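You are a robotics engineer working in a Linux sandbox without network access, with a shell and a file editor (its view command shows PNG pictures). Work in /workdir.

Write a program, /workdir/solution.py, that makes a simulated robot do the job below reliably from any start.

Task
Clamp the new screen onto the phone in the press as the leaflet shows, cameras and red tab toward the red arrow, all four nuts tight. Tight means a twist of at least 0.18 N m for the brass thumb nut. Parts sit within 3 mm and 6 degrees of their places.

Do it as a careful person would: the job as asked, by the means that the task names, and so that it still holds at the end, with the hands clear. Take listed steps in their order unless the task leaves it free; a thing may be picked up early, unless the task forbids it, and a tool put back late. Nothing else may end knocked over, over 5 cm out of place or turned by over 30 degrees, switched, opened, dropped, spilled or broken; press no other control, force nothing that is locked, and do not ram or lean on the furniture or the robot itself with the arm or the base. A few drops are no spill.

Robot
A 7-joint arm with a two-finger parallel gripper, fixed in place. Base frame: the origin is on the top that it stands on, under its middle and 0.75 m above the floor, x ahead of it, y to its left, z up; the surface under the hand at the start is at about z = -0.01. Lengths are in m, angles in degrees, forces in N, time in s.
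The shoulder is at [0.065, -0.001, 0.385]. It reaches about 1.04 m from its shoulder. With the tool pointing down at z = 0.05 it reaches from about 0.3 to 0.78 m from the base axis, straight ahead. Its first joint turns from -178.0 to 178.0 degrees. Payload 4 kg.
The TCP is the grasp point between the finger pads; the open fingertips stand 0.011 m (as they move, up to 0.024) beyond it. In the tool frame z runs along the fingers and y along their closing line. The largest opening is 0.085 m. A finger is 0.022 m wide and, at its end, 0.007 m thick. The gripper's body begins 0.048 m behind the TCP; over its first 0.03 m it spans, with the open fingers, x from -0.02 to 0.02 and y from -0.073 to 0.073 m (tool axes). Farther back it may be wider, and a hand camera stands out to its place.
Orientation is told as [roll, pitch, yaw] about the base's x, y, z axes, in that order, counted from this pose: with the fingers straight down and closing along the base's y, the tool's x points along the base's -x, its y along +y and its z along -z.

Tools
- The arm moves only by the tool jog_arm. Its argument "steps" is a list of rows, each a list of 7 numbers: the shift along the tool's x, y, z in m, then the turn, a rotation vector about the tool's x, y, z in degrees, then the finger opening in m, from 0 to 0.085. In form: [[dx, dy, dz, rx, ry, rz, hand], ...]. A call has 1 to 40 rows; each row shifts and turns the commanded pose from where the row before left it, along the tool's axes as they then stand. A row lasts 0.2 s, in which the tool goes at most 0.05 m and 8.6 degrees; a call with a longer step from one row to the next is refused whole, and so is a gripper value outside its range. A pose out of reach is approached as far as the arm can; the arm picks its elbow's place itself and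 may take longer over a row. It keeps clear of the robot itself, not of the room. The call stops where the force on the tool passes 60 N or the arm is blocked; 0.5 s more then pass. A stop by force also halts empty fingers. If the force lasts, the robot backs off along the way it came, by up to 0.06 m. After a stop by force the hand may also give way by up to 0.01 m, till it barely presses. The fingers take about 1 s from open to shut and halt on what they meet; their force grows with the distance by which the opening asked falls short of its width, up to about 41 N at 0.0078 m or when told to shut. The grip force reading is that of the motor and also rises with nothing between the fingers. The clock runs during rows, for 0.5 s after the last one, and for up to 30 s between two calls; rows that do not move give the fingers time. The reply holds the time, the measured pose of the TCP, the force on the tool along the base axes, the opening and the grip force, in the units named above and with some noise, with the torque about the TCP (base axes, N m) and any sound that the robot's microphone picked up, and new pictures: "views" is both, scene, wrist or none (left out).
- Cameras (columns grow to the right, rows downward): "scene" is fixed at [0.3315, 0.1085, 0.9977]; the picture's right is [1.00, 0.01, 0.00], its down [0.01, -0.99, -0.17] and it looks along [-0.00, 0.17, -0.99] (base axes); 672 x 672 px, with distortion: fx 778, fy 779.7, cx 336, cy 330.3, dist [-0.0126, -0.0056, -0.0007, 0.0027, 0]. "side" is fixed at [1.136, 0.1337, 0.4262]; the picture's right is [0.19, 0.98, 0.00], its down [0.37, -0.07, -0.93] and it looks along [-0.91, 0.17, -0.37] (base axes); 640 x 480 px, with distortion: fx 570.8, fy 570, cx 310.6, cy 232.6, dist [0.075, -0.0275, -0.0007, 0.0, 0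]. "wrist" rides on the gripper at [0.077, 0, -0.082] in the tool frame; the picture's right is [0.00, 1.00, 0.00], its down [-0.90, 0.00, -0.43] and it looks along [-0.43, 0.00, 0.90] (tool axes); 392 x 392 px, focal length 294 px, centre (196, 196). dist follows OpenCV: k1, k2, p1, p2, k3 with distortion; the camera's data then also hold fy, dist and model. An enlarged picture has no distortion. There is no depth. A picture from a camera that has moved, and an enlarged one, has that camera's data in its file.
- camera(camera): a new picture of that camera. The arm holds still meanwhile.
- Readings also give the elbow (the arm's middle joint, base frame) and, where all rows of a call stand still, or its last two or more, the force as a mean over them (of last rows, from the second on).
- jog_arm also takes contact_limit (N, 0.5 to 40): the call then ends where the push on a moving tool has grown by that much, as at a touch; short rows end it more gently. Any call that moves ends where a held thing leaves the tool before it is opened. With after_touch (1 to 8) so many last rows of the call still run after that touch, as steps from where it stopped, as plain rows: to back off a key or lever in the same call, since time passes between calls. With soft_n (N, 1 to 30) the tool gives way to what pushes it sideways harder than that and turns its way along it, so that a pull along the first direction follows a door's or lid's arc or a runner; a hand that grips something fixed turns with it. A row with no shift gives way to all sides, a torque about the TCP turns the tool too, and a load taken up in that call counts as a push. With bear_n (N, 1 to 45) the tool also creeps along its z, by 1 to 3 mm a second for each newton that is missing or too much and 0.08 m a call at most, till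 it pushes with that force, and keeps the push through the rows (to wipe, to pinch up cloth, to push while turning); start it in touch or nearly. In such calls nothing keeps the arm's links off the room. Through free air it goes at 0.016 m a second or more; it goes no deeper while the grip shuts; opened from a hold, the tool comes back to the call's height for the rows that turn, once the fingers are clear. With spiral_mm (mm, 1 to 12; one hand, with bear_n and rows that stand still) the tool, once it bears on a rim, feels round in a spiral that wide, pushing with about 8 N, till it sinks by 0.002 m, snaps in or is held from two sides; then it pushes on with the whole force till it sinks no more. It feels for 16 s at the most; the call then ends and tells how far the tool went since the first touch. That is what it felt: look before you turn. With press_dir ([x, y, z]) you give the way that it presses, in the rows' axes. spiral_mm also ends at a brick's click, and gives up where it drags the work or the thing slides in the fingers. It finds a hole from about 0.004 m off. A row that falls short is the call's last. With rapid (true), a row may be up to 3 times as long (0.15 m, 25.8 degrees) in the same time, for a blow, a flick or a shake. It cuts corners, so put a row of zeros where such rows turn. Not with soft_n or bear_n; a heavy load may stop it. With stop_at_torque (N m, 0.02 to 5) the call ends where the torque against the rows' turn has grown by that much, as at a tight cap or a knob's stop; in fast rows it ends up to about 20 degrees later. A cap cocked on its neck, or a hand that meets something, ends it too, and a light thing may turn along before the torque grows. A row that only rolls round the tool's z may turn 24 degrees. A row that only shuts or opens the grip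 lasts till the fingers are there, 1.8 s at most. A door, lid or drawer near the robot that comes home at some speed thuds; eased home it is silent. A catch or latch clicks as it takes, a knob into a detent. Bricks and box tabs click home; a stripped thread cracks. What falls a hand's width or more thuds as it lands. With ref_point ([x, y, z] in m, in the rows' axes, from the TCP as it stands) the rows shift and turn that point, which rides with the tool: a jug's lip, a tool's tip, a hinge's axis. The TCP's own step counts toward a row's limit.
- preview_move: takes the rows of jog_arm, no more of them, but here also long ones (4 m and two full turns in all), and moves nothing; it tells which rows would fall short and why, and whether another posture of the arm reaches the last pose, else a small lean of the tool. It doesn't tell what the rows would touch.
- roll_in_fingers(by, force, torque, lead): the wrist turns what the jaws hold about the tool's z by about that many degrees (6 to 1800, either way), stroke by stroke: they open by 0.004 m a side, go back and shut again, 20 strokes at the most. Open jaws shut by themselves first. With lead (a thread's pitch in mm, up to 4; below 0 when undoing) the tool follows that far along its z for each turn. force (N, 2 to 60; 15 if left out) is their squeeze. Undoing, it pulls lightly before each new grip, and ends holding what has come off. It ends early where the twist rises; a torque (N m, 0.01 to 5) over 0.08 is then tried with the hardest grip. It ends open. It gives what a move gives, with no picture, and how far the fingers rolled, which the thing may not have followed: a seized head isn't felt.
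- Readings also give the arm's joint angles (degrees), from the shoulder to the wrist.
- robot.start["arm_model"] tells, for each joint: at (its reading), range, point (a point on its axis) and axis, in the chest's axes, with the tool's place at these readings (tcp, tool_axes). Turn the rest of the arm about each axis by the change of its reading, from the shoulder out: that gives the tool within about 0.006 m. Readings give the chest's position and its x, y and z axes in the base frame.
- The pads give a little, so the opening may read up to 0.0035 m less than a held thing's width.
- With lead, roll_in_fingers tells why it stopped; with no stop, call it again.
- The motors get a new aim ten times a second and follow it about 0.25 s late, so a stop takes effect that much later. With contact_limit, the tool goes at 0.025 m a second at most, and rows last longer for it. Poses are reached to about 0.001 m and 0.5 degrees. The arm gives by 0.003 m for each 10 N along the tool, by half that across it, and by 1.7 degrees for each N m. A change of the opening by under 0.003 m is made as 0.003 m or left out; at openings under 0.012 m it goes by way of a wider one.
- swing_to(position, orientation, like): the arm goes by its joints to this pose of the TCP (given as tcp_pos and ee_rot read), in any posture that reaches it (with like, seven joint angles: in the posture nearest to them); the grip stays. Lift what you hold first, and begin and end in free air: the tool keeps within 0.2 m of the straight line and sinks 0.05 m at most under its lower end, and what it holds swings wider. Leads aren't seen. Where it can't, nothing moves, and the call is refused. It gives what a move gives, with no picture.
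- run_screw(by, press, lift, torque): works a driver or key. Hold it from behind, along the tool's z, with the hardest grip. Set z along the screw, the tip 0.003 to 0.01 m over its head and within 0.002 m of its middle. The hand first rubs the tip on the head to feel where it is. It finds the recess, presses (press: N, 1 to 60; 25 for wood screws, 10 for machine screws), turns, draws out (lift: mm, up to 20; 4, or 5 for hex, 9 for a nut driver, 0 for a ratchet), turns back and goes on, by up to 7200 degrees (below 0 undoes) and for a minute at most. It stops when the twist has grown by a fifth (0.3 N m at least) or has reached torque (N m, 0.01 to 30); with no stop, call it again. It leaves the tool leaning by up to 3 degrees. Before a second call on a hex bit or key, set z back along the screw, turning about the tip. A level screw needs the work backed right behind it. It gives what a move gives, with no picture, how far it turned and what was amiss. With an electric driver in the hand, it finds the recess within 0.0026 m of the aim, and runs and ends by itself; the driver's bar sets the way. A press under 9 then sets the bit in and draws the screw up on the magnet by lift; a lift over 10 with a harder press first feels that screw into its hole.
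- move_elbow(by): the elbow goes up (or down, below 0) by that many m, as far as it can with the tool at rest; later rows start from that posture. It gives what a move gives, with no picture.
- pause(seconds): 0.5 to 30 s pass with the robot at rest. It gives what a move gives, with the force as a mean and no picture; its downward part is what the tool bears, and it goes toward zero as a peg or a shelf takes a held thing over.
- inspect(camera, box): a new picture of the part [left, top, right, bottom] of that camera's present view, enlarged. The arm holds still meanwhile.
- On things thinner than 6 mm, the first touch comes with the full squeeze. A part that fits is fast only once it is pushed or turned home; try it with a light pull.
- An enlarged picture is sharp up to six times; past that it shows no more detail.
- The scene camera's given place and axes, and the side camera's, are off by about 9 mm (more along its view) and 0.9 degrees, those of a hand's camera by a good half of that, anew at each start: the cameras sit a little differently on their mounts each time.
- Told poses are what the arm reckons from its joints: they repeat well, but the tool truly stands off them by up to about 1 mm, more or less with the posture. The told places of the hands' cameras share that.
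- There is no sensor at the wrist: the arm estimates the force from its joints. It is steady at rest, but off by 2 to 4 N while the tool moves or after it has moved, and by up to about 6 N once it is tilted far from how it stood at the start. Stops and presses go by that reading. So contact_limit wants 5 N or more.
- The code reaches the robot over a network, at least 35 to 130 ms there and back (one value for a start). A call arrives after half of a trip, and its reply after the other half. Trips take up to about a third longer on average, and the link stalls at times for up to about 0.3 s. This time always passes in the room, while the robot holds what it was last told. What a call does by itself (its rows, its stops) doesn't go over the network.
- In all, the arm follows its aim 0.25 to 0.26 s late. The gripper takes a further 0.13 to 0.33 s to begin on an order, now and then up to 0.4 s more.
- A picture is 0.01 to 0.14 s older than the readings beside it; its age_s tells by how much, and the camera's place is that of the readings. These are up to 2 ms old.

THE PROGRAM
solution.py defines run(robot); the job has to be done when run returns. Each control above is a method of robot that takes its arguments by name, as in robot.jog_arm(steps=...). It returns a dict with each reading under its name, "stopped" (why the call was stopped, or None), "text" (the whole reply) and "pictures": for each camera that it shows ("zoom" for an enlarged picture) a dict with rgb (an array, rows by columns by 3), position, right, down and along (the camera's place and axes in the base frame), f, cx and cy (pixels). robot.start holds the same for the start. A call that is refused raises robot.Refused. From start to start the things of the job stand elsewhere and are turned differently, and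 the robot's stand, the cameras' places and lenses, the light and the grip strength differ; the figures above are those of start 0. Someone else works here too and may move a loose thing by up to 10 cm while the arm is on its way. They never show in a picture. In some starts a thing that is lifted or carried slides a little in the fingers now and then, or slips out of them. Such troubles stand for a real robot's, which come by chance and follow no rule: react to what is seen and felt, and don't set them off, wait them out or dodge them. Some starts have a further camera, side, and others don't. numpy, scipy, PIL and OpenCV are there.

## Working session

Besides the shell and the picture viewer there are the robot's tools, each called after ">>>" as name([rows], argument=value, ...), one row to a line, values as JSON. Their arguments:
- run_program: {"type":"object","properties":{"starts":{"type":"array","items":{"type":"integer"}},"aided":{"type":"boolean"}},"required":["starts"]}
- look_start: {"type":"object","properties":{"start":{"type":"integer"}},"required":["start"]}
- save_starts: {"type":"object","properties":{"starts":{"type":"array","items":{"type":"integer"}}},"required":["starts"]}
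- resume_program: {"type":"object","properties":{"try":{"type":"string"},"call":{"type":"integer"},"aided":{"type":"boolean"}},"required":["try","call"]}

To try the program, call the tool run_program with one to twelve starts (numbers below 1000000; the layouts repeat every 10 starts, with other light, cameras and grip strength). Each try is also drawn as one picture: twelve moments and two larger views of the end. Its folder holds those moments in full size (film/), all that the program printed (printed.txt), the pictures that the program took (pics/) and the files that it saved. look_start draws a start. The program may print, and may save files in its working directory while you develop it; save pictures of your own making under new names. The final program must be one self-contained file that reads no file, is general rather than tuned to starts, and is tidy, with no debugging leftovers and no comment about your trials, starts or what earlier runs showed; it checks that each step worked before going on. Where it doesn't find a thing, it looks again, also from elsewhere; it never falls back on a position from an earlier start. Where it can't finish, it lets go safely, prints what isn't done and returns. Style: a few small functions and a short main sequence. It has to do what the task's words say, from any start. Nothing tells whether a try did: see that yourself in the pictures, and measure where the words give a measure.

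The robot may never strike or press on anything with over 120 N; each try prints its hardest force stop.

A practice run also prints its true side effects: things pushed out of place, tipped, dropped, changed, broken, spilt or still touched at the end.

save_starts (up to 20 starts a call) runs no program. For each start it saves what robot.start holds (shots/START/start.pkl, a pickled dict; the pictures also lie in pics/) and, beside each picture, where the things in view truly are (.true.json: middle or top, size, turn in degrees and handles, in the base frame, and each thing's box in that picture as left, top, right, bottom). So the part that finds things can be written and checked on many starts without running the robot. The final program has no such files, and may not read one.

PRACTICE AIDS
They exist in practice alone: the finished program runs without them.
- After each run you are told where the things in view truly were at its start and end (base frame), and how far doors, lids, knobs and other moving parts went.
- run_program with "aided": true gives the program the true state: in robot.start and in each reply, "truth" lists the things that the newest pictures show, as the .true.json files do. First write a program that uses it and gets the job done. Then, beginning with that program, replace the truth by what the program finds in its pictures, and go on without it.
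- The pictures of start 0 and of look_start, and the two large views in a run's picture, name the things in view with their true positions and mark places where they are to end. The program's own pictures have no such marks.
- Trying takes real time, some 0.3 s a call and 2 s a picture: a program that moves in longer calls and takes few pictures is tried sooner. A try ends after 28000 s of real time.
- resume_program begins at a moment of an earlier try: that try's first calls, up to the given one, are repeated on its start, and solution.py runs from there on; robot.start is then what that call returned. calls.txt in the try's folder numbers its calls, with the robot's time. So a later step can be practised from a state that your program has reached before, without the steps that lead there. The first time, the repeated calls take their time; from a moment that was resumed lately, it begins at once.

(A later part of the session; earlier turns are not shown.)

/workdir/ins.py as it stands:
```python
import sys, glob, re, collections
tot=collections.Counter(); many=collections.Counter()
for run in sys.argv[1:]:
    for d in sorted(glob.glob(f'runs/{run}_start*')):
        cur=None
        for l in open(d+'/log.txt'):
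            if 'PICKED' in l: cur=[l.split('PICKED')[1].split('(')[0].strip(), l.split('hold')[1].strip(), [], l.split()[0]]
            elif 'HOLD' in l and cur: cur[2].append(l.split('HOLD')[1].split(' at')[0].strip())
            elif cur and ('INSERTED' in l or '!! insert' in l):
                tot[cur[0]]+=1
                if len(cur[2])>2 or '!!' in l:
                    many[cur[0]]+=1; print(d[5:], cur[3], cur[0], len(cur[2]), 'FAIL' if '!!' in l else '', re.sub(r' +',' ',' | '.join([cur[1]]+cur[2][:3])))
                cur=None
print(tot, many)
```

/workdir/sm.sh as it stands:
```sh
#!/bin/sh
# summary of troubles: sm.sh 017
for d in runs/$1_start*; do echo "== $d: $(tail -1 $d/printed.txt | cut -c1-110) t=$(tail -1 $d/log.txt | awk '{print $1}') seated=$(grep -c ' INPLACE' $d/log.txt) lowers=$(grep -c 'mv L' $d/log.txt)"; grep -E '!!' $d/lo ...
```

>>> run_program(starts=[240,241,242,243,244,245,246,247,248,249,250,251])

```text
start 240: the program ran to its end; ended at 1399 s after 424 calls; force stops 0; side effects: none; picture: runs/090_start240/film.png
truly, at the start (base frame, m): black rubber cushion middle [0.134, 0.414, 0.003], turned -1.0 degrees; screenless phone middle [0.132, 0.322, 0.004], turned -1.0 degrees; new screen middle [0.13, 0.234, 0.002], turned -1.0 degrees; orange silicone pad middle [0.58, 0.198, 0.003], turned 9.0 degrees; pressure plate middle [0.566, 0.285, 0.005], turned 9.0 degrees; red clamp bar middle [0.553, 0.364, 0.005], turned 9.0 degrees; red clamp bar middle [0.545, 0.418, 0.005], turned 9.0 degrees; brass thumb nut middle [0.263, 0.461, -0.002], turned 42.0 degrees; brass thumb nut middle [0.419, 0.463, -0.002], turned -123.0 degrees; brass thumb nut middle [0.359, 0.181, -0.002], turned -174.0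 degrees; brass thumb nut middle [0.318, 0.24, -0.002], turned -26.0 degrees; grey phone mat middle [0.132, 0.324, -0.005], turned -1.0 degrees; screen press leaflet middle [0.327, 0.619, 0.123], turned 2.0 degrees; screen box middle [-0.18, 0.425, 0.015], turned -4.0 degrees
truly, at the end (base frame, m): black rubber cushion middle [0.345, 0.35, 0.008], turned 0.0 degrees; screenless phone middle [0.345, 0.35, 0.013], turned 0.0 degrees; new screen middle [0.344, 0.35, 0.018], turned 0.0 degrees; orange silicone pad middle [0.345, 0.35, 0.023], turned 0.0 degrees; pressure plate middle [0.345, 0.35, 0.031], turned 0.0 degrees; red clamp bar middle [0.383, 0.351, 0.041], turned 90.0 degrees; red clamp bar middle [0.307, 0.349, 0.041], turned 90.0 degrees; brass thumb nut middle [0.383, 0.302, 0.054], turned -141.0 degrees; brass thumb nut middle [0.383, 0.398, 0.054], turned -136.0 degrees; brass thumb nut middle [0.307, 0.302, 0.054], turned -8.0 degrees; brass thumb nut middle [0.307, 0.398, 0.054], turned 147.0 degrees; screen press leaflet middle [0.327, 0.619, 0.123], turned 2.0 degrees; grey press parts mat middle [0.563, 0.301, -0.005], turned 9.0 degrees; grey phone mat middle [0.132, 0.324, -0.005], turned -1.0 degrees; return label middle [0.75, 0.434, 0.043], turned 0.0 degrees; wall charger middle [0.747, 0.342, 0.001], turned 0.0 degrees
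truly, parts that move: teal mailer left inner wall turns from 90 (shut) to 0 (open) degrees: 0 at the start, 0 to 0 on the way, 0 at the end
The screen is clamped and all four nuts are tight.

start 241: the program ran to its end; ended at 1361 s after 396 calls; force stops 0; side effects: none; picture: runs/090_start241/film.png
truly, at the start (base frame, m): black rubber cushion middle [0.317, -0.09, 0.013], turned -39.0 degrees; screenless phone middle [0.259, -0.161, 0.014], turned -39.0 degrees; new screen middle [0.203, -0.229, 0.012], turned -39.0 degrees; orange silicone pad middle [0.48, -0.536, 0.013], turned -40.0 degrees; pressure plate middle [0.537, -0.469, 0.015], turned -40.0 degrees; red clamp bar middle [0.588, -0.408, 0.015], turned -40.0 degrees; red clamp bar middle [0.623, -0.366, 0.015], turned -40.0 degrees; brass thumb nut middle [0.33, -0.383, 0.008], turned 164.0 degrees; brass thumb nut middle [0.262, -0.35, 0.008], turned 159.0 degrees; brass thumb nut middle [0.462, -0.157, 0.008], turned 95.0 degrees; brass thumb nut middle [0.544, -0.242, 0.008], turned 113.0 degrees; screen press leaflet middle [0.607, -0.099, 0.133], turned -41.0 degrees; grey press parts mat middle [0.547, -0.457, 0.005], turned -40.0 degrees; grey phone mat middle [0.26, -0.16, 0.005], turned -39.0 degrees; return label middle [0.766, -0.506, 0.053], turned -45.0 degrees; wall charger middle [0.699, -0.569, 0.011], turned -45.0 degrees
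truly, at the end (base frame, m): black rubber cushion middle [0.421, -0.279, 0.018], turned -45.0 degrees; screenless phone middle [0.421, -0.279, 0.024], turned -45.0 degrees; new screen middle [0.42, -0.28, 0.028], turned -45.0 degrees; orange silicone pad middle [0.421, -0.28, 0.033], turned -45.0 degrees; pressure plate middle [0.421, -0.28, 0.041], turned -45.0 degrees; red clamp bar middle [0.448, -0.305, 0.051], turned 45.0 degrees; red clamp bar middle [0.393, -0.253, 0.051], turned -134.0 degrees; brass thumb nut middle [0.36, -0.286, 0.064], turned -42.0 degrees; brass thumb nut middle [0.414, -0.34, 0.064], turned -41.0 degrees; brass thumb nut middle [0.428, -0.219, 0.064], turned -43.0 degrees; brass thumb nut middle [0.481, -0.272, 0.064], turned 12.0 degrees; screen press leaflet middle [0.607, -0.099, 0.133], turned -41.0 degrees; grey press parts mat middle [0.547, -0.457, 0.005], turned -40.0 degrees; grey phone mat middle [0.26, -0.16, 0.005], turned -39.0 degrees; return label middle [0.766, -0.506, 0.053], turned -45.0 degrees; wall charger middle [0.699, -0.569, 0.011], turned -45.0 degrees
truly, parts that move: teal mailer left inner wall turns from 90 (shut) to 0 (open) degrees: 0 at the start, 0 to 0 on the way, 0 at the end
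The screen is clamped and all four nuts are tight.

start 242: the program ran to its end; ended at 1409 s after 415 calls; force stops 0; side effects: none; picture: runs/090_start242/film.png
truly, at the start (base frame, m): black rubber cushion middle [0.158, 0.39, 0.003], turned 1.0 degrees; screenless phone middle [0.16, 0.298, 0.004], turned 1.0 degrees; new screen middle [0.161, 0.21, 0.002], turned 1.0 degrees; orange silicone pad middle [0.582, 0.208, 0.003], turned 9.0 degrees; pressure plate middle [0.568, 0.295, 0.005], turned 9.0 degrees; red clamp bar middle [0.556, 0.374, 0.005], turned 9.0 degrees; red clamp bar middle [0.548, 0.427, 0.005], turned 9.0 degrees; brass thumb nut middle [0.172, 0.506, -0.002], turned 42.0 degrees; brass thumb nut middle [0.304, 0.225, -0.002], turned -69.0 degrees; brass thumb nut middle [0.436, 0.253, -0.002], turned 76.0 degrees; brass thumb nut middle [0.356, 0.205, -0.002], turned -60.0 degrees; screen box middle [-0.18, 0.425, 0.015], turned -4.0 degrees; grey phone mat middle [0.159, 0.3, -0.005], turned 1.0 degrees; sleeve box middle [-0.24, 0.565, 0.015], turned 6.0 degrees; ticket box middle [-0.3, 0.435, 0.015], turned 1.0 degrees
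truly, at the end (base frame, m): black rubber cushion middle [0.345, 0.35, 0.008], turned 0.0 degrees; screenless phone middle [0.345, 0.35, 0.014], turned 0.0 degrees; new screen middle [0.345, 0.35, 0.018], turned 0.0 degrees; orange silicone pad middle [0.345, 0.35, 0.023], turned 0.0 degrees; pressure plate middle [0.345, 0.35, 0.031], turned 0.0 degrees; red clamp bar middle [0.384, 0.351, 0.041], turned 90.0 degrees; red clamp bar middle [0.307, 0.351, 0.041], turned 91.0 degrees; brass thumb nut middle [0.383, 0.302, 0.054], turned -135.0 degrees; brass thumb nut middle [0.383, 0.398, 0.054], turned -142.0 degrees; brass thumb nut middle [0.307, 0.302, 0.054], turned -133.0 degrees; brass thumb nut middle [0.307, 0.398, 0.054], turned -101.0 degrees; screen press leaflet middle [0.433, 0.589, 0.123], turned 0.0 degrees; grey phone mat middle [0.159, 0.3, -0.005], turned 1.0 degrees; grey press parts mat middle [0.566, 0.311, -0.005], turned 9.0 degrees; return label middle [0.75, 0.434, 0.043], turned 0.0 degrees; wall charger middle [0.747, 0.342, 0.001], turned 0.0 degrees
truly, parts that move: teal mailer left inner wall turns from 90 (shut) to 0 (open) degrees: 0 at the start, 0 to 0 on the way, 0 at the end
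The screen is clamped and all four nuts are tight.

start 243: the program ran to its end; ended at 1377 s after 396 calls; force stops 0; side effects: none; picture: runs/090_start243/film.png
truly, at the start (base frame, m): black rubber cushion middle [0.301, -0.111, 0.013], turned -40.0 degrees; screenless phone middle [0.242, -0.181, 0.014], turned -40.0 degrees; new screen middle [0.185, -0.248, 0.012], turned -40.0 degrees; orange silicone pad middle [0.473, -0.494, 0.013], turned -48.0 degrees; pressure plate middle [0.538, -0.434, 0.015], turned -48.0 degrees; red clamp bar middle [0.597, -0.38, 0.015], turned -48.0 degrees; red clamp bar middle [0.637, -0.344, 0.015], turned -48.0 degrees; brass thumb nut middle [0.286, -0.311, 0.008], turned 119.0 degrees; brass thumb nut middle [0.534, -0.219, 0.008], turned -75.0 degrees; brass thumb nut middle [0.354, -0.374, 0.008], turned 108.0 degrees; brass thumb nut middle [0.267, -0.382, 0.008], turned -99.0 degrees; screen press leaflet middle [0.578, -0.066, 0.133], turned -43.0 degrees; grey press parts mat middle [0.549, -0.424, 0.005], turned -48.0 degrees; grey phone mat middle [0.243, -0.179, 0.005], turned -40.0 degrees
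truly, at the end (base frame, m): black rubber cushion middle [0.421, -0.279, 0.018], turned -45.0 degrees; screenless phone middle [0.42, -0.279, 0.024], turned -45.0 degrees; new screen middle [0.421, -0.28, 0.028], turned -45.0 degrees; orange silicone pad middle [0.421, -0.279, 0.033], turned -45.0 degrees; pressure plate middle [0.421, -0.28, 0.041], turned -45.0 degrees; red clamp bar middle [0.448, -0.305, 0.051], turned -135.0 degrees; red clamp bar middle [0.394, -0.252, 0.051], turned 45.0 degrees; brass thumb nut middle [0.36, -0.286, 0.064], turned -87.0 degrees; brass thumb nut middle [0.481, -0.272, 0.064], turned -134.0 degrees; brass thumb nut middle [0.428, -0.219, 0.064], turned -24.0 degrees; brass thumb nut middle [0.414, -0.34, 0.064], turned 53.0 degrees; grey press parts mat middle [0.549, -0.424, 0.005], turned -48.0 degrees; screen press leaflet middle [0.578, -0.066, 0.133], turned -43.0 degrees; grey phone mat middle [0.243, -0.18, 0.005], turned -40.0 degrees; return label middle [0.766, -0.506, 0.053], turned -45.0 degrees; wall charger middle [0.699, -0.569, 0.011], turned -45.0 degrees
The screen is clamped and all four nuts are tight.

start 244: the program ran to its end; ended at 1458 s after 423 calls; force stops 0; side effects: none; picture: runs/090_start244/film.png
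truly, at the start (base frame, m): black rubber cushion middle [0.158, 0.389, 0.003], turned 2.0 degrees; screenless phone middle [0.161, 0.297, 0.004], turned 2.0 degrees; new screen middle [0.165, 0.209, 0.002], turned 2.0 degrees; orange silicone pad middle [0.536, 0.217, 0.003], turned -17.0 degrees; pressure plate middle [0.562, 0.301, 0.005], turned -17.0 degrees; red clamp bar middle [0.585, 0.378, 0.005], turned -17.0 degrees; red clamp bar middle [0.6, 0.429, 0.005], turned -17.0 degrees; brass thumb nut middle [0.391, 0.193, -0.002], turned 78.0 degrees; brass thumb nut middle [0.382, 0.474, -0.002], turned -124.0 degrees; brass thumb nut middle [0.222, 0.475, -0.002], turned -60.0 degrees; brass thumb nut middle [0.285, 0.174, -0.002], turned -36.0 degrees; sleeved phone middle [0.748, 0.228, -0.001], turned 90.0 degrees; grey press parts mat middle [0.566, 0.316, -0.005], turned -17.0 degrees
truly, at the end (base frame, m): black rubber cushion middle [0.345, 0.35, 0.008], turned 0.0 degrees; screenless phone middle [0.345, 0.35, 0.014], turned 0.0 degrees; new screen middle [0.345, 0.35, 0.018], turned 0.0 degrees; orange silicone pad middle [0.345, 0.35, 0.023], turned 0.0 degrees; pressure plate middle [0.345, 0.35, 0.031], turned 0.0 degrees; red clamp bar middle [0.383, 0.35, 0.041], turned 90.0 degrees; red clamp bar middle [0.308, 0.35, 0.041], turned 90.0 degrees; brass thumb nut middle [0.307, 0.302, 0.054], turned -110.0 degrees; brass thumb nut middle [0.383, 0.398, 0.054], turned -122.0 degrees; brass thumb nut middle [0.307, 0.398, 0.054], turned -106.0 degrees; brass thumb nut middle [0.383, 0.302, 0.054], turned -139.0 degrees; screen press leaflet middle [0.386, 0.62, 0.123], turned -2.0 degrees; grey phone mat middle [0.161, 0.299, -0.005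], turned 2.0 degrees; grey press parts mat middle [0.566, 0.316, -0.005], turned -17.0 degrees; return label middle [0.75, 0.434, 0.043], turned 0.0 degrees; wall charger middle [0.747, 0.342, 0.001], turned 0.0 degrees
The screen is clamped and all four nuts are tight.

start 245: the program ran to its end; ended at 1661 s after 594 calls; force stops 0; side effects: none; picture: runs/090_start245/film.png
truly, at the start (base frame, m): black rubber cushion middle [0.307, -0.118, 0.013], turned -43.0 degrees; screenless phone middle [0.244, -0.185, 0.014], turned -43.0 degrees; new screen middle [0.183, -0.249, 0.012], turned -43.0 degrees; orange silicone pad middle [0.479, -0.504, 0.013], turned -38.0 degrees; pressure plate middle [0.532, -0.434, 0.015], turned -38.0 degrees; red clamp bar middle [0.581, -0.371, 0.015], turned -38.0 degrees; red clamp bar middle [0.614, -0.328, 0.015], turned -38.0 degrees; brass thumb nut middle [0.414, -0.107, 0.008], turned -4.0 degrees; brass thumb nut middle [0.313, -0.364, 0.008], turned -16.0 degrees; brass thumb nut middle [0.364, -0.423, 0.008], turned -12.0 degrees; brass thumb nut middle [0.234, -0.363, 0.008], turned 137.0 degrees; grey phone mat middle [0.245, -0.183, 0.005], turned -43.0 degrees
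truly, at the end (base frame, m): black rubber cushion middle [0.421, -0.279, 0.018], turned -45.0 degrees; screenless phone middle [0.421, -0.279, 0.023], turned -45.0 degrees; new screen middle [0.421, -0.28, 0.028], turned -45.0 degrees; orange silicone pad middle [0.421, -0.279, 0.033], turned -45.0 degrees; pressure plate middle [0.421, -0.279, 0.041], turned -45.0 degrees; red clamp bar middle [0.448, -0.306, 0.051], turned -136.0 degrees; red clamp bar middle [0.394, -0.252, 0.051], turned 46.0 degrees; brass thumb nut middle [0.414, -0.34, 0.064], turned 84.0 degrees; brass thumb nut middle [0.481, -0.272, 0.064], turned -123.0 degrees; brass thumb nut middle [0.428, -0.219, 0.064], turned -174.0 degrees; brass thumb nut middle [0.36, -0.286, 0.064], turned -57.0 degrees; grey press parts mat middle [0.542, -0.422, 0.005], turned -38.0 degrees; screen press leaflet middle [0.623, -0.11, 0.133], turned -45.0 degrees; grey phone mat middle [0.245, -0.183, 0.005], turned -43.0 degrees; return label middle [0.766, -0.506, 0.053], turned -45.0 degrees; wall charger middle [0.699, -0.569, 0.011], turned -45.0 degrees
truly, parts that move: curing button slides from 0 (shut) to 2 (open) mm: -0 at the start, -0 to -0 on the way, -0 at the end
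The screen is clamped and all four nuts are tight.

start 246: the program ran to its end; ended at 1392 s after 397 calls; force stops 0; side effects: none; picture: runs/090_start246/film.png
truly, at the start (base frame, m): black rubber cushion middle [0.12, 0.431, 0.003], turned 9.0 degrees; screenless phone middle [0.134, 0.34, 0.004], turned 9.0 degrees; new screen middle [0.147, 0.253, 0.002], turned 9.0 degrees; orange silicone pad middle [0.566, 0.229, 0.003], turned 8.0 degrees; pressure plate middle [0.554, 0.317, 0.005], turned 8.0 degrees; red clamp bar middle [0.543, 0.396, 0.005], turned 8.0 degrees; red clamp bar middle [0.535, 0.449, 0.005], turned 8.0 degrees; brass thumb nut middle [0.301, 0.151, -0.002], turned 125.0 degrees; brass thumb nut middle [0.411, 0.457, -0.002], turned -74.0 degrees; brass thumb nut middle [0.326, 0.222, -0.002], turned -63.0 degrees; brass thumb nut middle [0.419, 0.199, -0.002], turned 46.0 degrees; sleeved phone middle [0.748, 0.228, -0.001], turned 90.0 degrees; grey press parts mat middle [0.552, 0.332, -0.005], turned 8.0 degrees
truly, at the end (base frame, m): black rubber cushion middle [0.345, 0.35, 0.008], turned 0.0 degrees; screenless phone middle [0.345, 0.35, 0.014], turned 0.0 degrees; new screen middle [0.345, 0.35, 0.018], turned 0.0 degrees; orange silicone pad middle [0.345, 0.35, 0.023], turned 0.0 degrees; pressure plate middle [0.345, 0.35, 0.031], turned 0.0 degrees; red clamp bar middle [0.383, 0.35, 0.041], turned 90.0 degrees; red clamp bar middle [0.308, 0.351, 0.041], turned 90.0 degrees; brass thumb nut middle [0.383, 0.302, 0.054], turned -80.0 degrees; brass thumb nut middle [0.383, 0.398, 0.054], turned -91.0 degrees; brass thumb nut middle [0.307, 0.398, 0.054], turned -116.0 degrees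; brass thumb nut middle [0.307, 0.302, 0.054], turned -144.0 degrees; screen press leaflet middle [0.332, 0.615, 0.123], turned -2.0 degrees; grey press parts mat middle [0.552, 0.332, -0.005], turned 8.0 degrees; grey phone mat middle [0.133, 0.342, -0.005], turned 9.0 degrees; return label middle [0.75, 0.434, 0.043], turned 0.0 degrees; wall charger middle [0.747, 0.342, 0.001], turned 0.0 degrees
The screen is clamped and all four nuts are tight.

start 247: the program ran to its end; ended at 1425 s after 449 calls; force stops 0; side effects: none; picture: runs/090_start247/film.png
truly, at the start (base frame, m): black rubber cushion middle [0.151, 0.435, 0.003], turned -19.0 degrees; screenless phone middle [0.122, 0.348, 0.004], turned -19.0 degrees; new screen middle [0.094, 0.264, 0.002], turned -19.0 degrees; orange silicone pad middle [0.533, 0.204, 0.003], turned -5.0 degrees; pressure plate middle [0.541, 0.292, 0.005], turned -5.0 degrees; red clamp bar middle [0.548, 0.372, 0.005], turned -5.0 degrees; red clamp bar middle [0.553, 0.425, 0.005], turned -5.0 degrees; brass thumb nut middle [0.406, 0.22, -0.002], turned -87.0 degrees; brass thumb nut middle [0.288, 0.234, -0.002], turned 153.0 degrees; brass thumb nut middle [0.412, 0.151, -0.002], turned -64.0 degrees; brass thumb nut middle [0.349, 0.148, -0.002], turned 5.0 degrees; sleeved phone middle [0.748, 0.228, -0.001], turned 90.0 degrees; grey press parts mat middle [0.542, 0.308, -0.005], turned -5.0 degrees
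truly, at the end (base frame, m): black rubber cushion middle [0.345, 0.35, 0.008], turned 0.0 degrees; screenless phone middle [0.345, 0.35, 0.014], turned 0.0 degrees; new screen middle [0.345, 0.35, 0.018], turned 0.0 degrees; orange silicone pad middle [0.344, 0.351, 0.023], turned 0.0 degrees; pressure plate middle [0.345, 0.35, 0.031], turned 0.0 degrees; red clamp bar middle [0.383, 0.351, 0.041], turned 90.0 degrees; red clamp bar middle [0.308, 0.35, 0.041], turned 90.0 degrees; brass thumb nut middle [0.383, 0.398, 0.054], turned -169.0 degrees; brass thumb nut middle [0.307, 0.398, 0.054], turned 127.0 degrees; brass thumb nut middle [0.383, 0.302, 0.054], turned 108.0 degrees; brass thumb nut middle [0.307, 0.302, 0.054], turned 177.0 degrees; grey press parts mat middle [0.542, 0.308, -0.005], turned -5.0 degrees; screen press leaflet middle [0.347, 0.619, 0.123], turned -1.0 degrees; grey phone mat middle [0.122, 0.35, -0.005], turned -19.0 degrees; wall charger middle [0.747, 0.342, 0.001], turned 0.0 degrees
truly, parts that move: teal mailer left inner wall turns from 90 (shut) to 0 (open) degrees: 0 at the start, 0 to 0 on the way, 0 at the end
The screen is clamped and all four nuts are tight.

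start 248: the program ran to its end; ended at 1390 s after 413 calls; force stops 0; side effects: none; picture: runs/090_start248/film.png
truly, at the start (base frame, m): black rubber cushion middle [0.277, -0.107, 0.013], turned -48.0 degrees; screenless phone middle [0.209, -0.169, 0.014], turned -48.0 degrees; new screen middle [0.144, -0.228, 0.012], turned -48.0 degrees; orange silicone pad middle [0.464, -0.519, 0.013], turned -41.0 degrees; pressure plate middle [0.523, -0.453, 0.015], turned -41.0 degrees; red clamp bar middle [0.576, -0.393, 0.015], turned -41.0 degrees; red clamp bar middle [0.611, -0.353, 0.015], turned -41.0 degrees; brass thumb nut middle [0.281, -0.308, 0.008], turned -128.0 degrees; brass thumb nut middle [0.423, -0.121, 0.008], turned 112.0 degrees; brass thumb nut middle [0.484, -0.203, 0.008], turned 64.0 degrees; brass thumb nut middle [0.34, -0.383, 0.008], turned -3.0 degrees; grey phone mat middle [0.211, -0.167, 0.005], turned -48.0 degrees
truly, at the end (base frame, m): black rubber cushion middle [0.421, -0.279, 0.017], turned -45.0 degrees; screenless phone middle [0.421, -0.279, 0.023], turned -45.0 degrees; new screen middle [0.421, -0.28, 0.028], turned -45.0 degrees; orange silicone pad middle [0.421, -0.279, 0.033], turned -45.0 degrees; pressure plate middle [0.421, -0.28, 0.041], turned -45.0 degrees; red clamp bar middle [0.448, -0.306, 0.051], turned 45.0 degrees; red clamp bar middle [0.394, -0.253, 0.051], turned 46.0 degrees; brass thumb nut middle [0.36, -0.286, 0.064], turned 40.0 degrees; brass thumb nut middle [0.414, -0.34, 0.064], turned -74.0 degrees; brass thumb nut middle [0.481, -0.272, 0.064], turned -34.0 degrees; brass thumb nut middle [0.428, -0.219, 0.063], turned 95.0 degrees; grey press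 parts mat middle [0.533, -0.441, 0.005], turned -41.0 degrees; screen press leaflet middle [0.578, -0.062, 0.133], turned -46.0 degrees; grey phone mat middle [0.211, -0.167, 0.005], turned -48.0 degrees; return label middle [0.766, -0.506, 0.053], turned -45.0 degrees; wall charger middle [0.699, -0.569, 0.011], turned -45.0 degrees
truly, parts that move: curing button slides from 0 (shut) to 2 (open) mm: -0 at the start, -0 to -0 on the way, -0 at the end
The screen is clamped and all four nuts are tight.

start 249: the program ran to its end; ended at 1354 s after 398 calls; force stops 0; side effects: none; picture: runs/090_start249/film.png
truly, at the start (base frame, m): black rubber cushion middle [0.319, -0.068, 0.013], turned -32.0 degrees; screenless phone middle [0.27, -0.146, 0.014], turned -32.0 degrees; new screen middle [0.224, -0.221, 0.012], turned -32.0 degrees; orange silicone pad middle [0.439, -0.5, 0.013], turned -60.0 degrees; pressure plate middle [0.515, -0.457, 0.015], turned -60.0 degrees; red clamp bar middle [0.584, -0.417, 0.015], turned -60.0 degrees; red clamp bar middle [0.631, -0.39, 0.015], turned -60.0 degrees; brass thumb nut middle [0.473, -0.183, 0.008], turned 97.0 degrees; brass thumb nut middle [0.305, -0.314, 0.008], turned 154.0 degrees; brass thumb nut middle [0.354, -0.34, 0.008], turned 27.0 degrees; brass thumb nut middle [0.33, -0.411, 0.008], turned -62.0 degrees; grey press parts mat middle [0.529, -0.449, 0.005], turned -60.0 degrees; grey phone mat middle [0.271, -0.144, 0.005], turned -32.0 degrees
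truly, at the end (base frame, m): black rubber cushion middle [0.421, -0.279, 0.018], turned -45.0 degrees; screenless phone middle [0.421, -0.279, 0.024], turned -45.0 degrees; new screen middle [0.421, -0.28, 0.028], turned -45.0 degrees; orange silicone pad middle [0.421, -0.279, 0.033], turned -45.0 degrees; pressure plate middle [0.421, -0.279, 0.041], turned -45.0 degrees; red clamp bar middle [0.448, -0.307, 0.051], turned 45.0 degrees; red clamp bar middle [0.393, -0.253, 0.051], turned 46.0 degrees; brass thumb nut middle [0.428, -0.219, 0.064], turned -77.0 degrees; brass thumb nut middle [0.36, -0.286, 0.064], turned -69.0 degrees; brass thumb nut middle [0.482, -0.272, 0.064], turned -162.0 degrees; brass thumb nut middle [0.414, -0.34, 0.064], turned 86.0 degrees; screen press leaflet middle [0.642, -0.131, 0.133], turned -47.0 degrees; grey press parts mat middle [0.529, -0.449, 0.005], turned -60.0 degrees; grey phone mat middle [0.271, -0.144, 0.005], turned -32.0 degrees; return label middle [0.767, -0.506, 0.053], turned -45.0 degrees; wall charger middle [0.699, -0.569, 0.011], turned -45.0 degrees
The screen is clamped and all four nuts are tight.

start 250: the program ran to its end; ended at 1482 s after 462 calls; force stops 0; side effects: none; picture: runs/090_start250/film.png
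truly, at the start (base frame, m): black rubber cushion middle [0.134, 0.414, 0.003], turned -1.0 degrees; screenless phone middle [0.132, 0.322, 0.004], turned -1.0 degrees; new screen middle [0.13, 0.234, 0.002], turned -1.0 degrees; orange silicone pad middle [0.58, 0.198, 0.003], turned 9.0 degrees; pressure plate middle [0.566, 0.285, 0.005], turned 9.0 degrees; red clamp bar middle [0.554, 0.364, 0.005], turned 9.0 degrees; red clamp bar middle [0.545, 0.417, 0.005], turned 9.0 degrees; brass thumb nut middle [0.263, 0.461, -0.002], turned 42.0 degrees; brass thumb nut middle [0.419, 0.463, -0.002], turned -123.0 degrees; brass thumb nut middle [0.359, 0.181, -0.002], turned -174.0 degrees; brass thumb nut middle [0.318, 0.24, -0.002], turned -26.0 degrees; screen press leaflet middle [0.328, 0.619, 0.123], turned 2.0 degrees; grey phone mat middle [0.132, 0.324, -0.005], turned -1.0 degrees; grey press parts mat middle [0.563, 0.301, -0.005], turned 9.0 degrees
truly, at the end (base frame, m): black rubber cushion middle [0.345, 0.35, 0.008], turned 0.0 degrees; screenless phone middle [0.345, 0.35, 0.014], turned 0.0 degrees; new screen middle [0.345, 0.35, 0.018], turned 0.0 degrees; orange silicone pad middle [0.345, 0.35, 0.023], turned 0.0 degrees; pressure plate middle [0.345, 0.35, 0.031], turned 0.0 degrees; red clamp bar middle [0.384, 0.351, 0.041], turned 90.0 degrees; red clamp bar middle [0.307, 0.35, 0.041], turned 91.0 degrees; brass thumb nut middle [0.383, 0.398, 0.054], turned 48.0 degrees; brass thumb nut middle [0.307, 0.398, 0.054], turned -161.0 degrees; brass thumb nut middle [0.307, 0.302, 0.054], turned 3.0 degrees; brass thumb nut middle [0.383, 0.302, 0.054], turned 100.0 degrees; screen press leaflet middle [0.328, 0.619, 0.123], turned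 2.0 degrees; grey press parts mat middle [0.564, 0.301, -0.005], turned 9.0 degrees; grey phone mat middle [0.132, 0.324, -0.005], turned -1.0 degrees; return label middle [0.75, 0.434, 0.043], turned 0.0 degrees; wall charger middle [0.747, 0.342, 0.001], turned 0.0 degrees
The screen is clamped and all four nuts are tight.

start 251: the program ran to its end; ended at 1394 s after 402 calls; force stops 0; side effects: none; picture: runs/090_start251/film.png
truly, at the start (base frame, m): black rubber cushion middle [0.317, -0.09, 0.013], turned -39.0 degrees; screenless phone middle [0.259, -0.161, 0.014], turned -39.0 degrees; new screen middle [0.203, -0.229, 0.012], turned -39.0 degrees; orange silicone pad middle [0.48, -0.536, 0.013], turned -40.0 degrees; pressure plate middle [0.537, -0.469, 0.015], turned -40.0 degrees; red clamp bar middle [0.588, -0.408, 0.015], turned -40.0 degrees; red clamp bar middle [0.623, -0.366, 0.015], turned -40.0 degrees; brass thumb nut middle [0.33, -0.383, 0.008], turned 164.0 degrees; brass thumb nut middle [0.262, -0.35, 0.008], turned 159.0 degrees; brass thumb nut middle [0.462, -0.157, 0.008], turned 95.0 degrees; brass thumb nut middle [0.544, -0.242, 0.008], turned 113.0 degrees; screen press leaflet middle [0.607, -0.099, 0.133], turned -41.0 degrees; grey phone mat middle [0.26, -0.16, 0.005], turned -39.0 degrees
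truly, at the end (base frame, m): black rubber cushion middle [0.421, -0.279, 0.018], turned -45.0 degrees; screenless phone middle [0.421, -0.28, 0.023], turned -45.0 degrees; new screen middle [0.421, -0.28, 0.028], turned -45.0 degrees; orange silicone pad middle [0.421, -0.279, 0.033], turned -45.0 degrees; pressure plate middle [0.421, -0.279, 0.041], turned -45.0 degrees; red clamp bar middle [0.448, -0.307, 0.051], turned -135.0 degrees; red clamp bar middle [0.394, -0.253, 0.051], turned 45.0 degrees; brass thumb nut middle [0.36, -0.286, 0.064], turned -34.0 degrees; brass thumb nut middle [0.414, -0.34, 0.064], turned 7.0 degrees; brass thumb nut middle [0.428, -0.219, 0.064], turned -124.0 degrees; brass thumb nut middle [0.481, -0.272, 0.064], turned 2.0 degrees; screen press leaflet middle [0.607, -0.099, 0.133], turned -41.0 degrees; grey press parts mat middle [0.547, -0.457, 0.005], turned -40.0 degrees; grey phone mat middle [0.26, -0.16, 0.005], turned -39.0 degrees; return label middle [0.766, -0.506, 0.053], turned -45.0 degrees; wall charger middle [0.699, -0.569, 0.011], turned -45.0 degrees
truly, parts that move: teal mailer left inner wall turns from 90 (shut) to 0 (open) degrees: 0 at the start, 0 to 0 on the way, 0 at the end
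The screen is clamped and all four nuts are tight.
```

```bash
cd /workdir && cp -r src src_090; ./sm.sh 090 14; python3 ins.py 090 | cut -c1-200 | head -30
```

```text
== runs/090_start240: The screen is clamped and all four nuts are tight. t=1398.9 seated=15 lowers=49
 117.9 !! ASIDE
 117.9 !! the new screen could not be taken by its middle
== runs/090_start241: The screen is clamped and all four nuts are tight. t=1360.6 seated=15 lowers=47
== runs/090_start242: The screen is clamped and all four nuts are tight. t=1408.5 seated=15 lowers=49
== runs/090_start243: The screen is clamped and all four nuts are tight. t=1376.4 seated=15 lowers=48
== runs/090_start244: The screen is clamped and all four nuts are tight. t=1457.7 seated=15 lowers=51
 650.4 !! stopped in row 5: the held thing left the tool; the commanded pose is now the measured one
== runs/090_start245: The screen is clamped and all four nuts are tight. t=1660.6 seated=15 lowers=56
 862.3 !! stopped in row 5: the held thing left the tool; the commanded pose is now the measured one
 956.3 !! TIPPED (430.0,-97.5,19.0 y-45.17 t0.00)
1058.3 !! TIPPED (180.2,-253.5,19.0 y154.83 t0.00)
1067.1 !! the thumb nut is not where it was seen
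== runs/090_start246: The screen is clamped and all four nuts are tight. t=1391.8 seated=15 lowers=49
== runs/090_start247: The screen is clamped and all four nuts are tight. t=1424.6 seated=15 lowers=50
 127.3 !! ASIDE
 127.3 !! the new screen could not be taken by its middle
== runs/090_start248: The screen is clamped and all four nuts are tight. t=1389.7 seated=15 lowers=47
 260.8 !! the thumb nut is not where it was seen
== runs/090_start249: The screen is clamped and all four nuts are tight. t=1354.2 seated=15 lowers=47
== runs/090_start250: The screen is clamped and all four nuts are tight. t=1481.4 seated=15 lowers=52
 131.0 !! ASIDE
 131.0 !! the new screen could not be taken by its middle
 308.8 !! stopped in row 5: the held thing left the tool; the commanded pose is now the measured one
 317.9 !! the thumb nut is not where it was seen
== runs/090_start251: The screen is clamped and all four nuts are tight. t=1393.0 seated=15 lowers=47
 267.6 !! the thumb nut is not where it was seen
090_start242 60.0 black cushion 4  [-0.1 -0. 7.5] [0. 0. 0.] | [-0.1 0.5 7.8] [ 0. -0.1 0. ] | [-0.1 0.5 7.7] [ 0. -0. 0.] | [-0.3 0.5 7.6] [ 0. -0.1 0. ]
090_start242 213.2 clamp bar 4  [-0.2 -0. 9.4] [0. 0. 0.] | [-1. 1.6 10.9] [-0. -1. -0.] | [-0.8 0.9 10.4] [ 0. -1.3 0.1] | [-0.7 1.2 10.4] [ 0. -1.3 -0. ]
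090_start243 242.7 clamp bar 4  [ 0.8 -0. 9.4] [ 0. -0. 180.] | [1. 0.1 9.4] [ 0.4 -0. -179.9] | [ 0.5 0.3 10.7] [ 1.3 -0. -179.9] | [ 1. 0.6 10. ] [ -1.1 0. 179.9]
090_start244 197.8 clamp bar 8  [ 0.4 -0. 9.4] [ 0. -0. 180.] | [ 1.6 -0.4 10. ] [ 0.1 -0. -179.8] | [ 1.1 -0.6 10.6] [ 0.2 0. -179.9] | [ 1.8 -0.5 10. ] [ -0.1 -0. -179.9]
090_start246 205.4 clamp bar 6  [-0.2 -0. 9.4] [0. 0. 0.] | [ 0.3 -0.1 10.4] [-0. -1. 0.1] | [ 0.6 -0.4 9.7] [-0. -1.3 0.1] | [ 0.2 -0. 10.1] [-0. -1.4 0.1]
090_start247 221.9 pressure plate 4  [-0.3 -0. 8. ] [ 0. -0. 180.] | [0. 0.7 8.9] [ -0.8 0. 179.9] | [0.2 0.7 8.7] [ -0.7 -0. 179.9] | [0.4 0.4 8.9] [ 0.7 0. -180. ]
090_start250 59.8 black cushion 4  [-0.2 -0. 7.5] [0. 0. 0.] | [-0.2 -0. 7.8] [-0. 0. -0.1] | [-0.2 -0.4 7.8] [-0. 0.1 -0.1] | [-0. -0.6 8.2] [-0. 0.2 -0.1]
090_start250 239.2 clamp bar 4  [-0.3 -0. 9.4] [0. 0. 0.] | [-0.2 0.1 9.8] [ 0. -0.3 0. ] | [-0.3 0.3 10.1] [ 0. -0.4 0. ] | [0.1 0.2 9.9] [ 0. -0.6 -0.1]
Counter({'thumb nut': 48, 'clamp bar': 24, 'black cushion': 12, 'phone': 12, 'new screen': 12, 'orange pad': 12, 'pressure plate': 12}) Counter({'clamp bar': 5, 'black cushion': 2, 'pressure plate': 1
```

```bash
cd /workdir && f(){ echo "-- $1 $2"; grep PRESS runs/090_start$1/log.txt | cut -c1-60; awk -v a=$2 -v b=$3 '$1>=a && $1<=b' runs/090_start$1/log.txt | grep -E "HOLD|mv L|INSERT|INPLACE" | sed -e 's/  */ /g' -e 's/stopped in row/row/' -e 's/: the force.*//' | cut -c1-170; }; f 242 60 80; f 250 59 80; f 247 221 240; f 244 197 225
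```

```text
-- 242 60
  46.4 PRESS (345.4,350.1,5.9 y0.04 t0.00) [-0.5 -1.6  2.7] 
 64.0 HOLD [-0.1 0.5 7.8] [ 0. -0.1 0. ] at (345.3,349.2,51.5 y0.07 t0.23)
 68.1 mv L (345.5,350.6,17.2 y0.07 t0.13) False [ 0.5 -0.1 -25.4] [ 0. -0.2 0.1] [ 50 52 0 105 0 22 -50] [-0.2 -0.7 -0.8] 0.058 row 5
 68.1 HOLD [-0.1 0.5 7.7] [ 0. -0. 0.] at (345.8,350.2,34.9 y-0.02 t0.10)
 70.8 HOLD [-0.3 0.5 7.6] [ 0. -0.1 0. ] at (345.2,350.0,45.2 y0.08 t0.21)
 76.3 mv L (345.7,350.6,17.0 y0.06 t0.11) False [-0.4 -0.5 -8.9] [0.1 0.3 0.1] [ 51 54 0 105 0 20 -50] [ 0. -1. -0.3] 0.058 row 13
 76.3 HOLD [-0.1 0.9 7.7] [ 0. 0. -0.1] at (345.2,350.2,18.2 y0.07 t0.46)
 76.3 INSERTED black cushion
-- 250 59
  45.0 PRESS (344.8,350.8,5.2 y0.06 t0.00) [ 2.  -1.6 -1. ] 
 64.0 HOLD [-0.2 -0. 7.8] [-0. 0. -0.1] at (345.0,351.4,50.8 y0.30 t0.11)
 68.3 mv L (345.0,350.8,16.5 y-0.04 t0.02) False [ 0.4 -0.2 -26. ] [-0. 0.5 -0. ] [ 49 52 -2 105 7 21 -57] [ 0.1 -0.4 3.2] 0.0579 row 5
 68.3 HOLD [-0.2 -0.4 7.8] [-0. 0.1 -0.1] at (345.3,351.4,34.7 y0.14 t0.59)
 70.8 HOLD [-0. -0.6 8.2] [-0. 0.2 -0.1] at (345.2,351.6,44.8 y0.14 t0.21)
 76.3 mv L (344.8,350.2,16.9 y-0.08 t0.18) False [-0.5 -0.2 -8.5] [ 0.2 -0. -0.1] [ 48 54 -3 105 6 20 -56] [-0.8 0.6 2.4] 0.0579 row 12
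 76.3 HOLD [ 0.2 -0.3 7.6] [-0. 0.2 -0.1] at (344.5,350.7,17.8 y0.14 t0.18)
 76.3 INSERTED black cushion
-- 247 221
  45.0 PRESS (345.4,349.3,6.1 y-0.06 t0.00) [ 2.5  0.5 -3.7]
 226.0 HOLD [0. 0.7 8.9] [ -0.8 0. 179.9] at (345.7,348.8,57.0 y179.85 t0.73)
 229.8 mv L (345.3,350.0,44.5 y-0.11 t0.52) False [ 0.2 -0.2 -5.4] [ 0.1 -0. -0. ] [ 57 51 9 106 -18 23 -34] [-0.1 -2.2 -2.2] 0.0581 row 5
 229.8 HOLD [0.2 0.7 8.7] [ -0.7 -0. 179.9] at (345.8,349.6,41.2 y179.99 t0.10)
 230.6 HOLD [0.4 0.4 8.9] [ 0.7 0. -180. ] at (345.6,349.7,49.9 y179.97 t0.11)
 234.2 mv L (345.0,349.7,44.5 y-0.03 t0.46) True [ 0.3 -0.3 -1.8] [ 0. -0.1 0.1] [ 57 51 9 106 -18 23 -34] [-1.9 0.1 1.7] 0.0581 
 234.2 HOLD [0.1 1. 9.2] [ -0.7 -0. 180. ] at (345.3,349.0,37.1 y179.93 t0.04)
 234.2 INSERTED pressure plate
 239.4 INPLACE pressure plate [-0.1 0.1 -0.4] [ 0. 0. -0.]
-- 244 197
  45.3 PRESS (344.4,350.4,5.7 y-0.03 t0.00) [ 4.8 -5.7 -9.1]
 202.7 HOLD [ 1.6 -0.4 10. ] [ 0.1 -0. -179.8] at (382.0,351.7,86.2 y-90.16 t0.20)
 207.9 mv L (382.8,348.7,55.2 y90.13 t0.08) False [ 0.1 0.3 -9.6] [-0.2 -0.2 0.2] [ 38 52 -13 100 22 30 23] [0.1 0.7 0.3] 0.018 row 11
 207.9 HOLD [ 1.1 -0.6 10.6] [ 0.2 0. -179.9] at (382.5,349.9,54.2 y-90.21 t0.31)
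 210.4 HOLD [ 1.8 -0.5 10. ] [ -0.1 -0. -179.9] at (382.4,349.9,78.1 y-90.21 t0.26)
 215.4 mv L (382.9,348.6,55.2 y90.08 t0.07) False [ 0.2 -0.1 -9.2] [ 0.2 -0.1 0.1] [ 37 52 -14 100 22 30 23] [-0.4 2.2 0.6] 0.018 row 11
 215.4 HOLD [ 1.4 -0.5 9.8] [ -0.9 -0. -179.9] at (382.3,350.2,54.5 y-90.11 t0.40)
 218.3 HOLD [ 0.8 -0.5 11.2] [ 1. -0. -179.8] at (382.3,349.5,76.4 y-90.26 t0.75)
 222.7 mv L (383.0,350.2,56.4 y90.13 t0.62) False [ 0.7 0.1 -22.7] [ 0.1 -0.2 -0.3] [ 37 50 -15 100 22 31 24] [0. 2.5 2. ] 0.018 row 6
 222.7 HOLD [ 1.5 -0.3 10. ] [ 0.4 -0. -179.9] at (382.8,352.2,69.1 y-89.72 t0.19)
```

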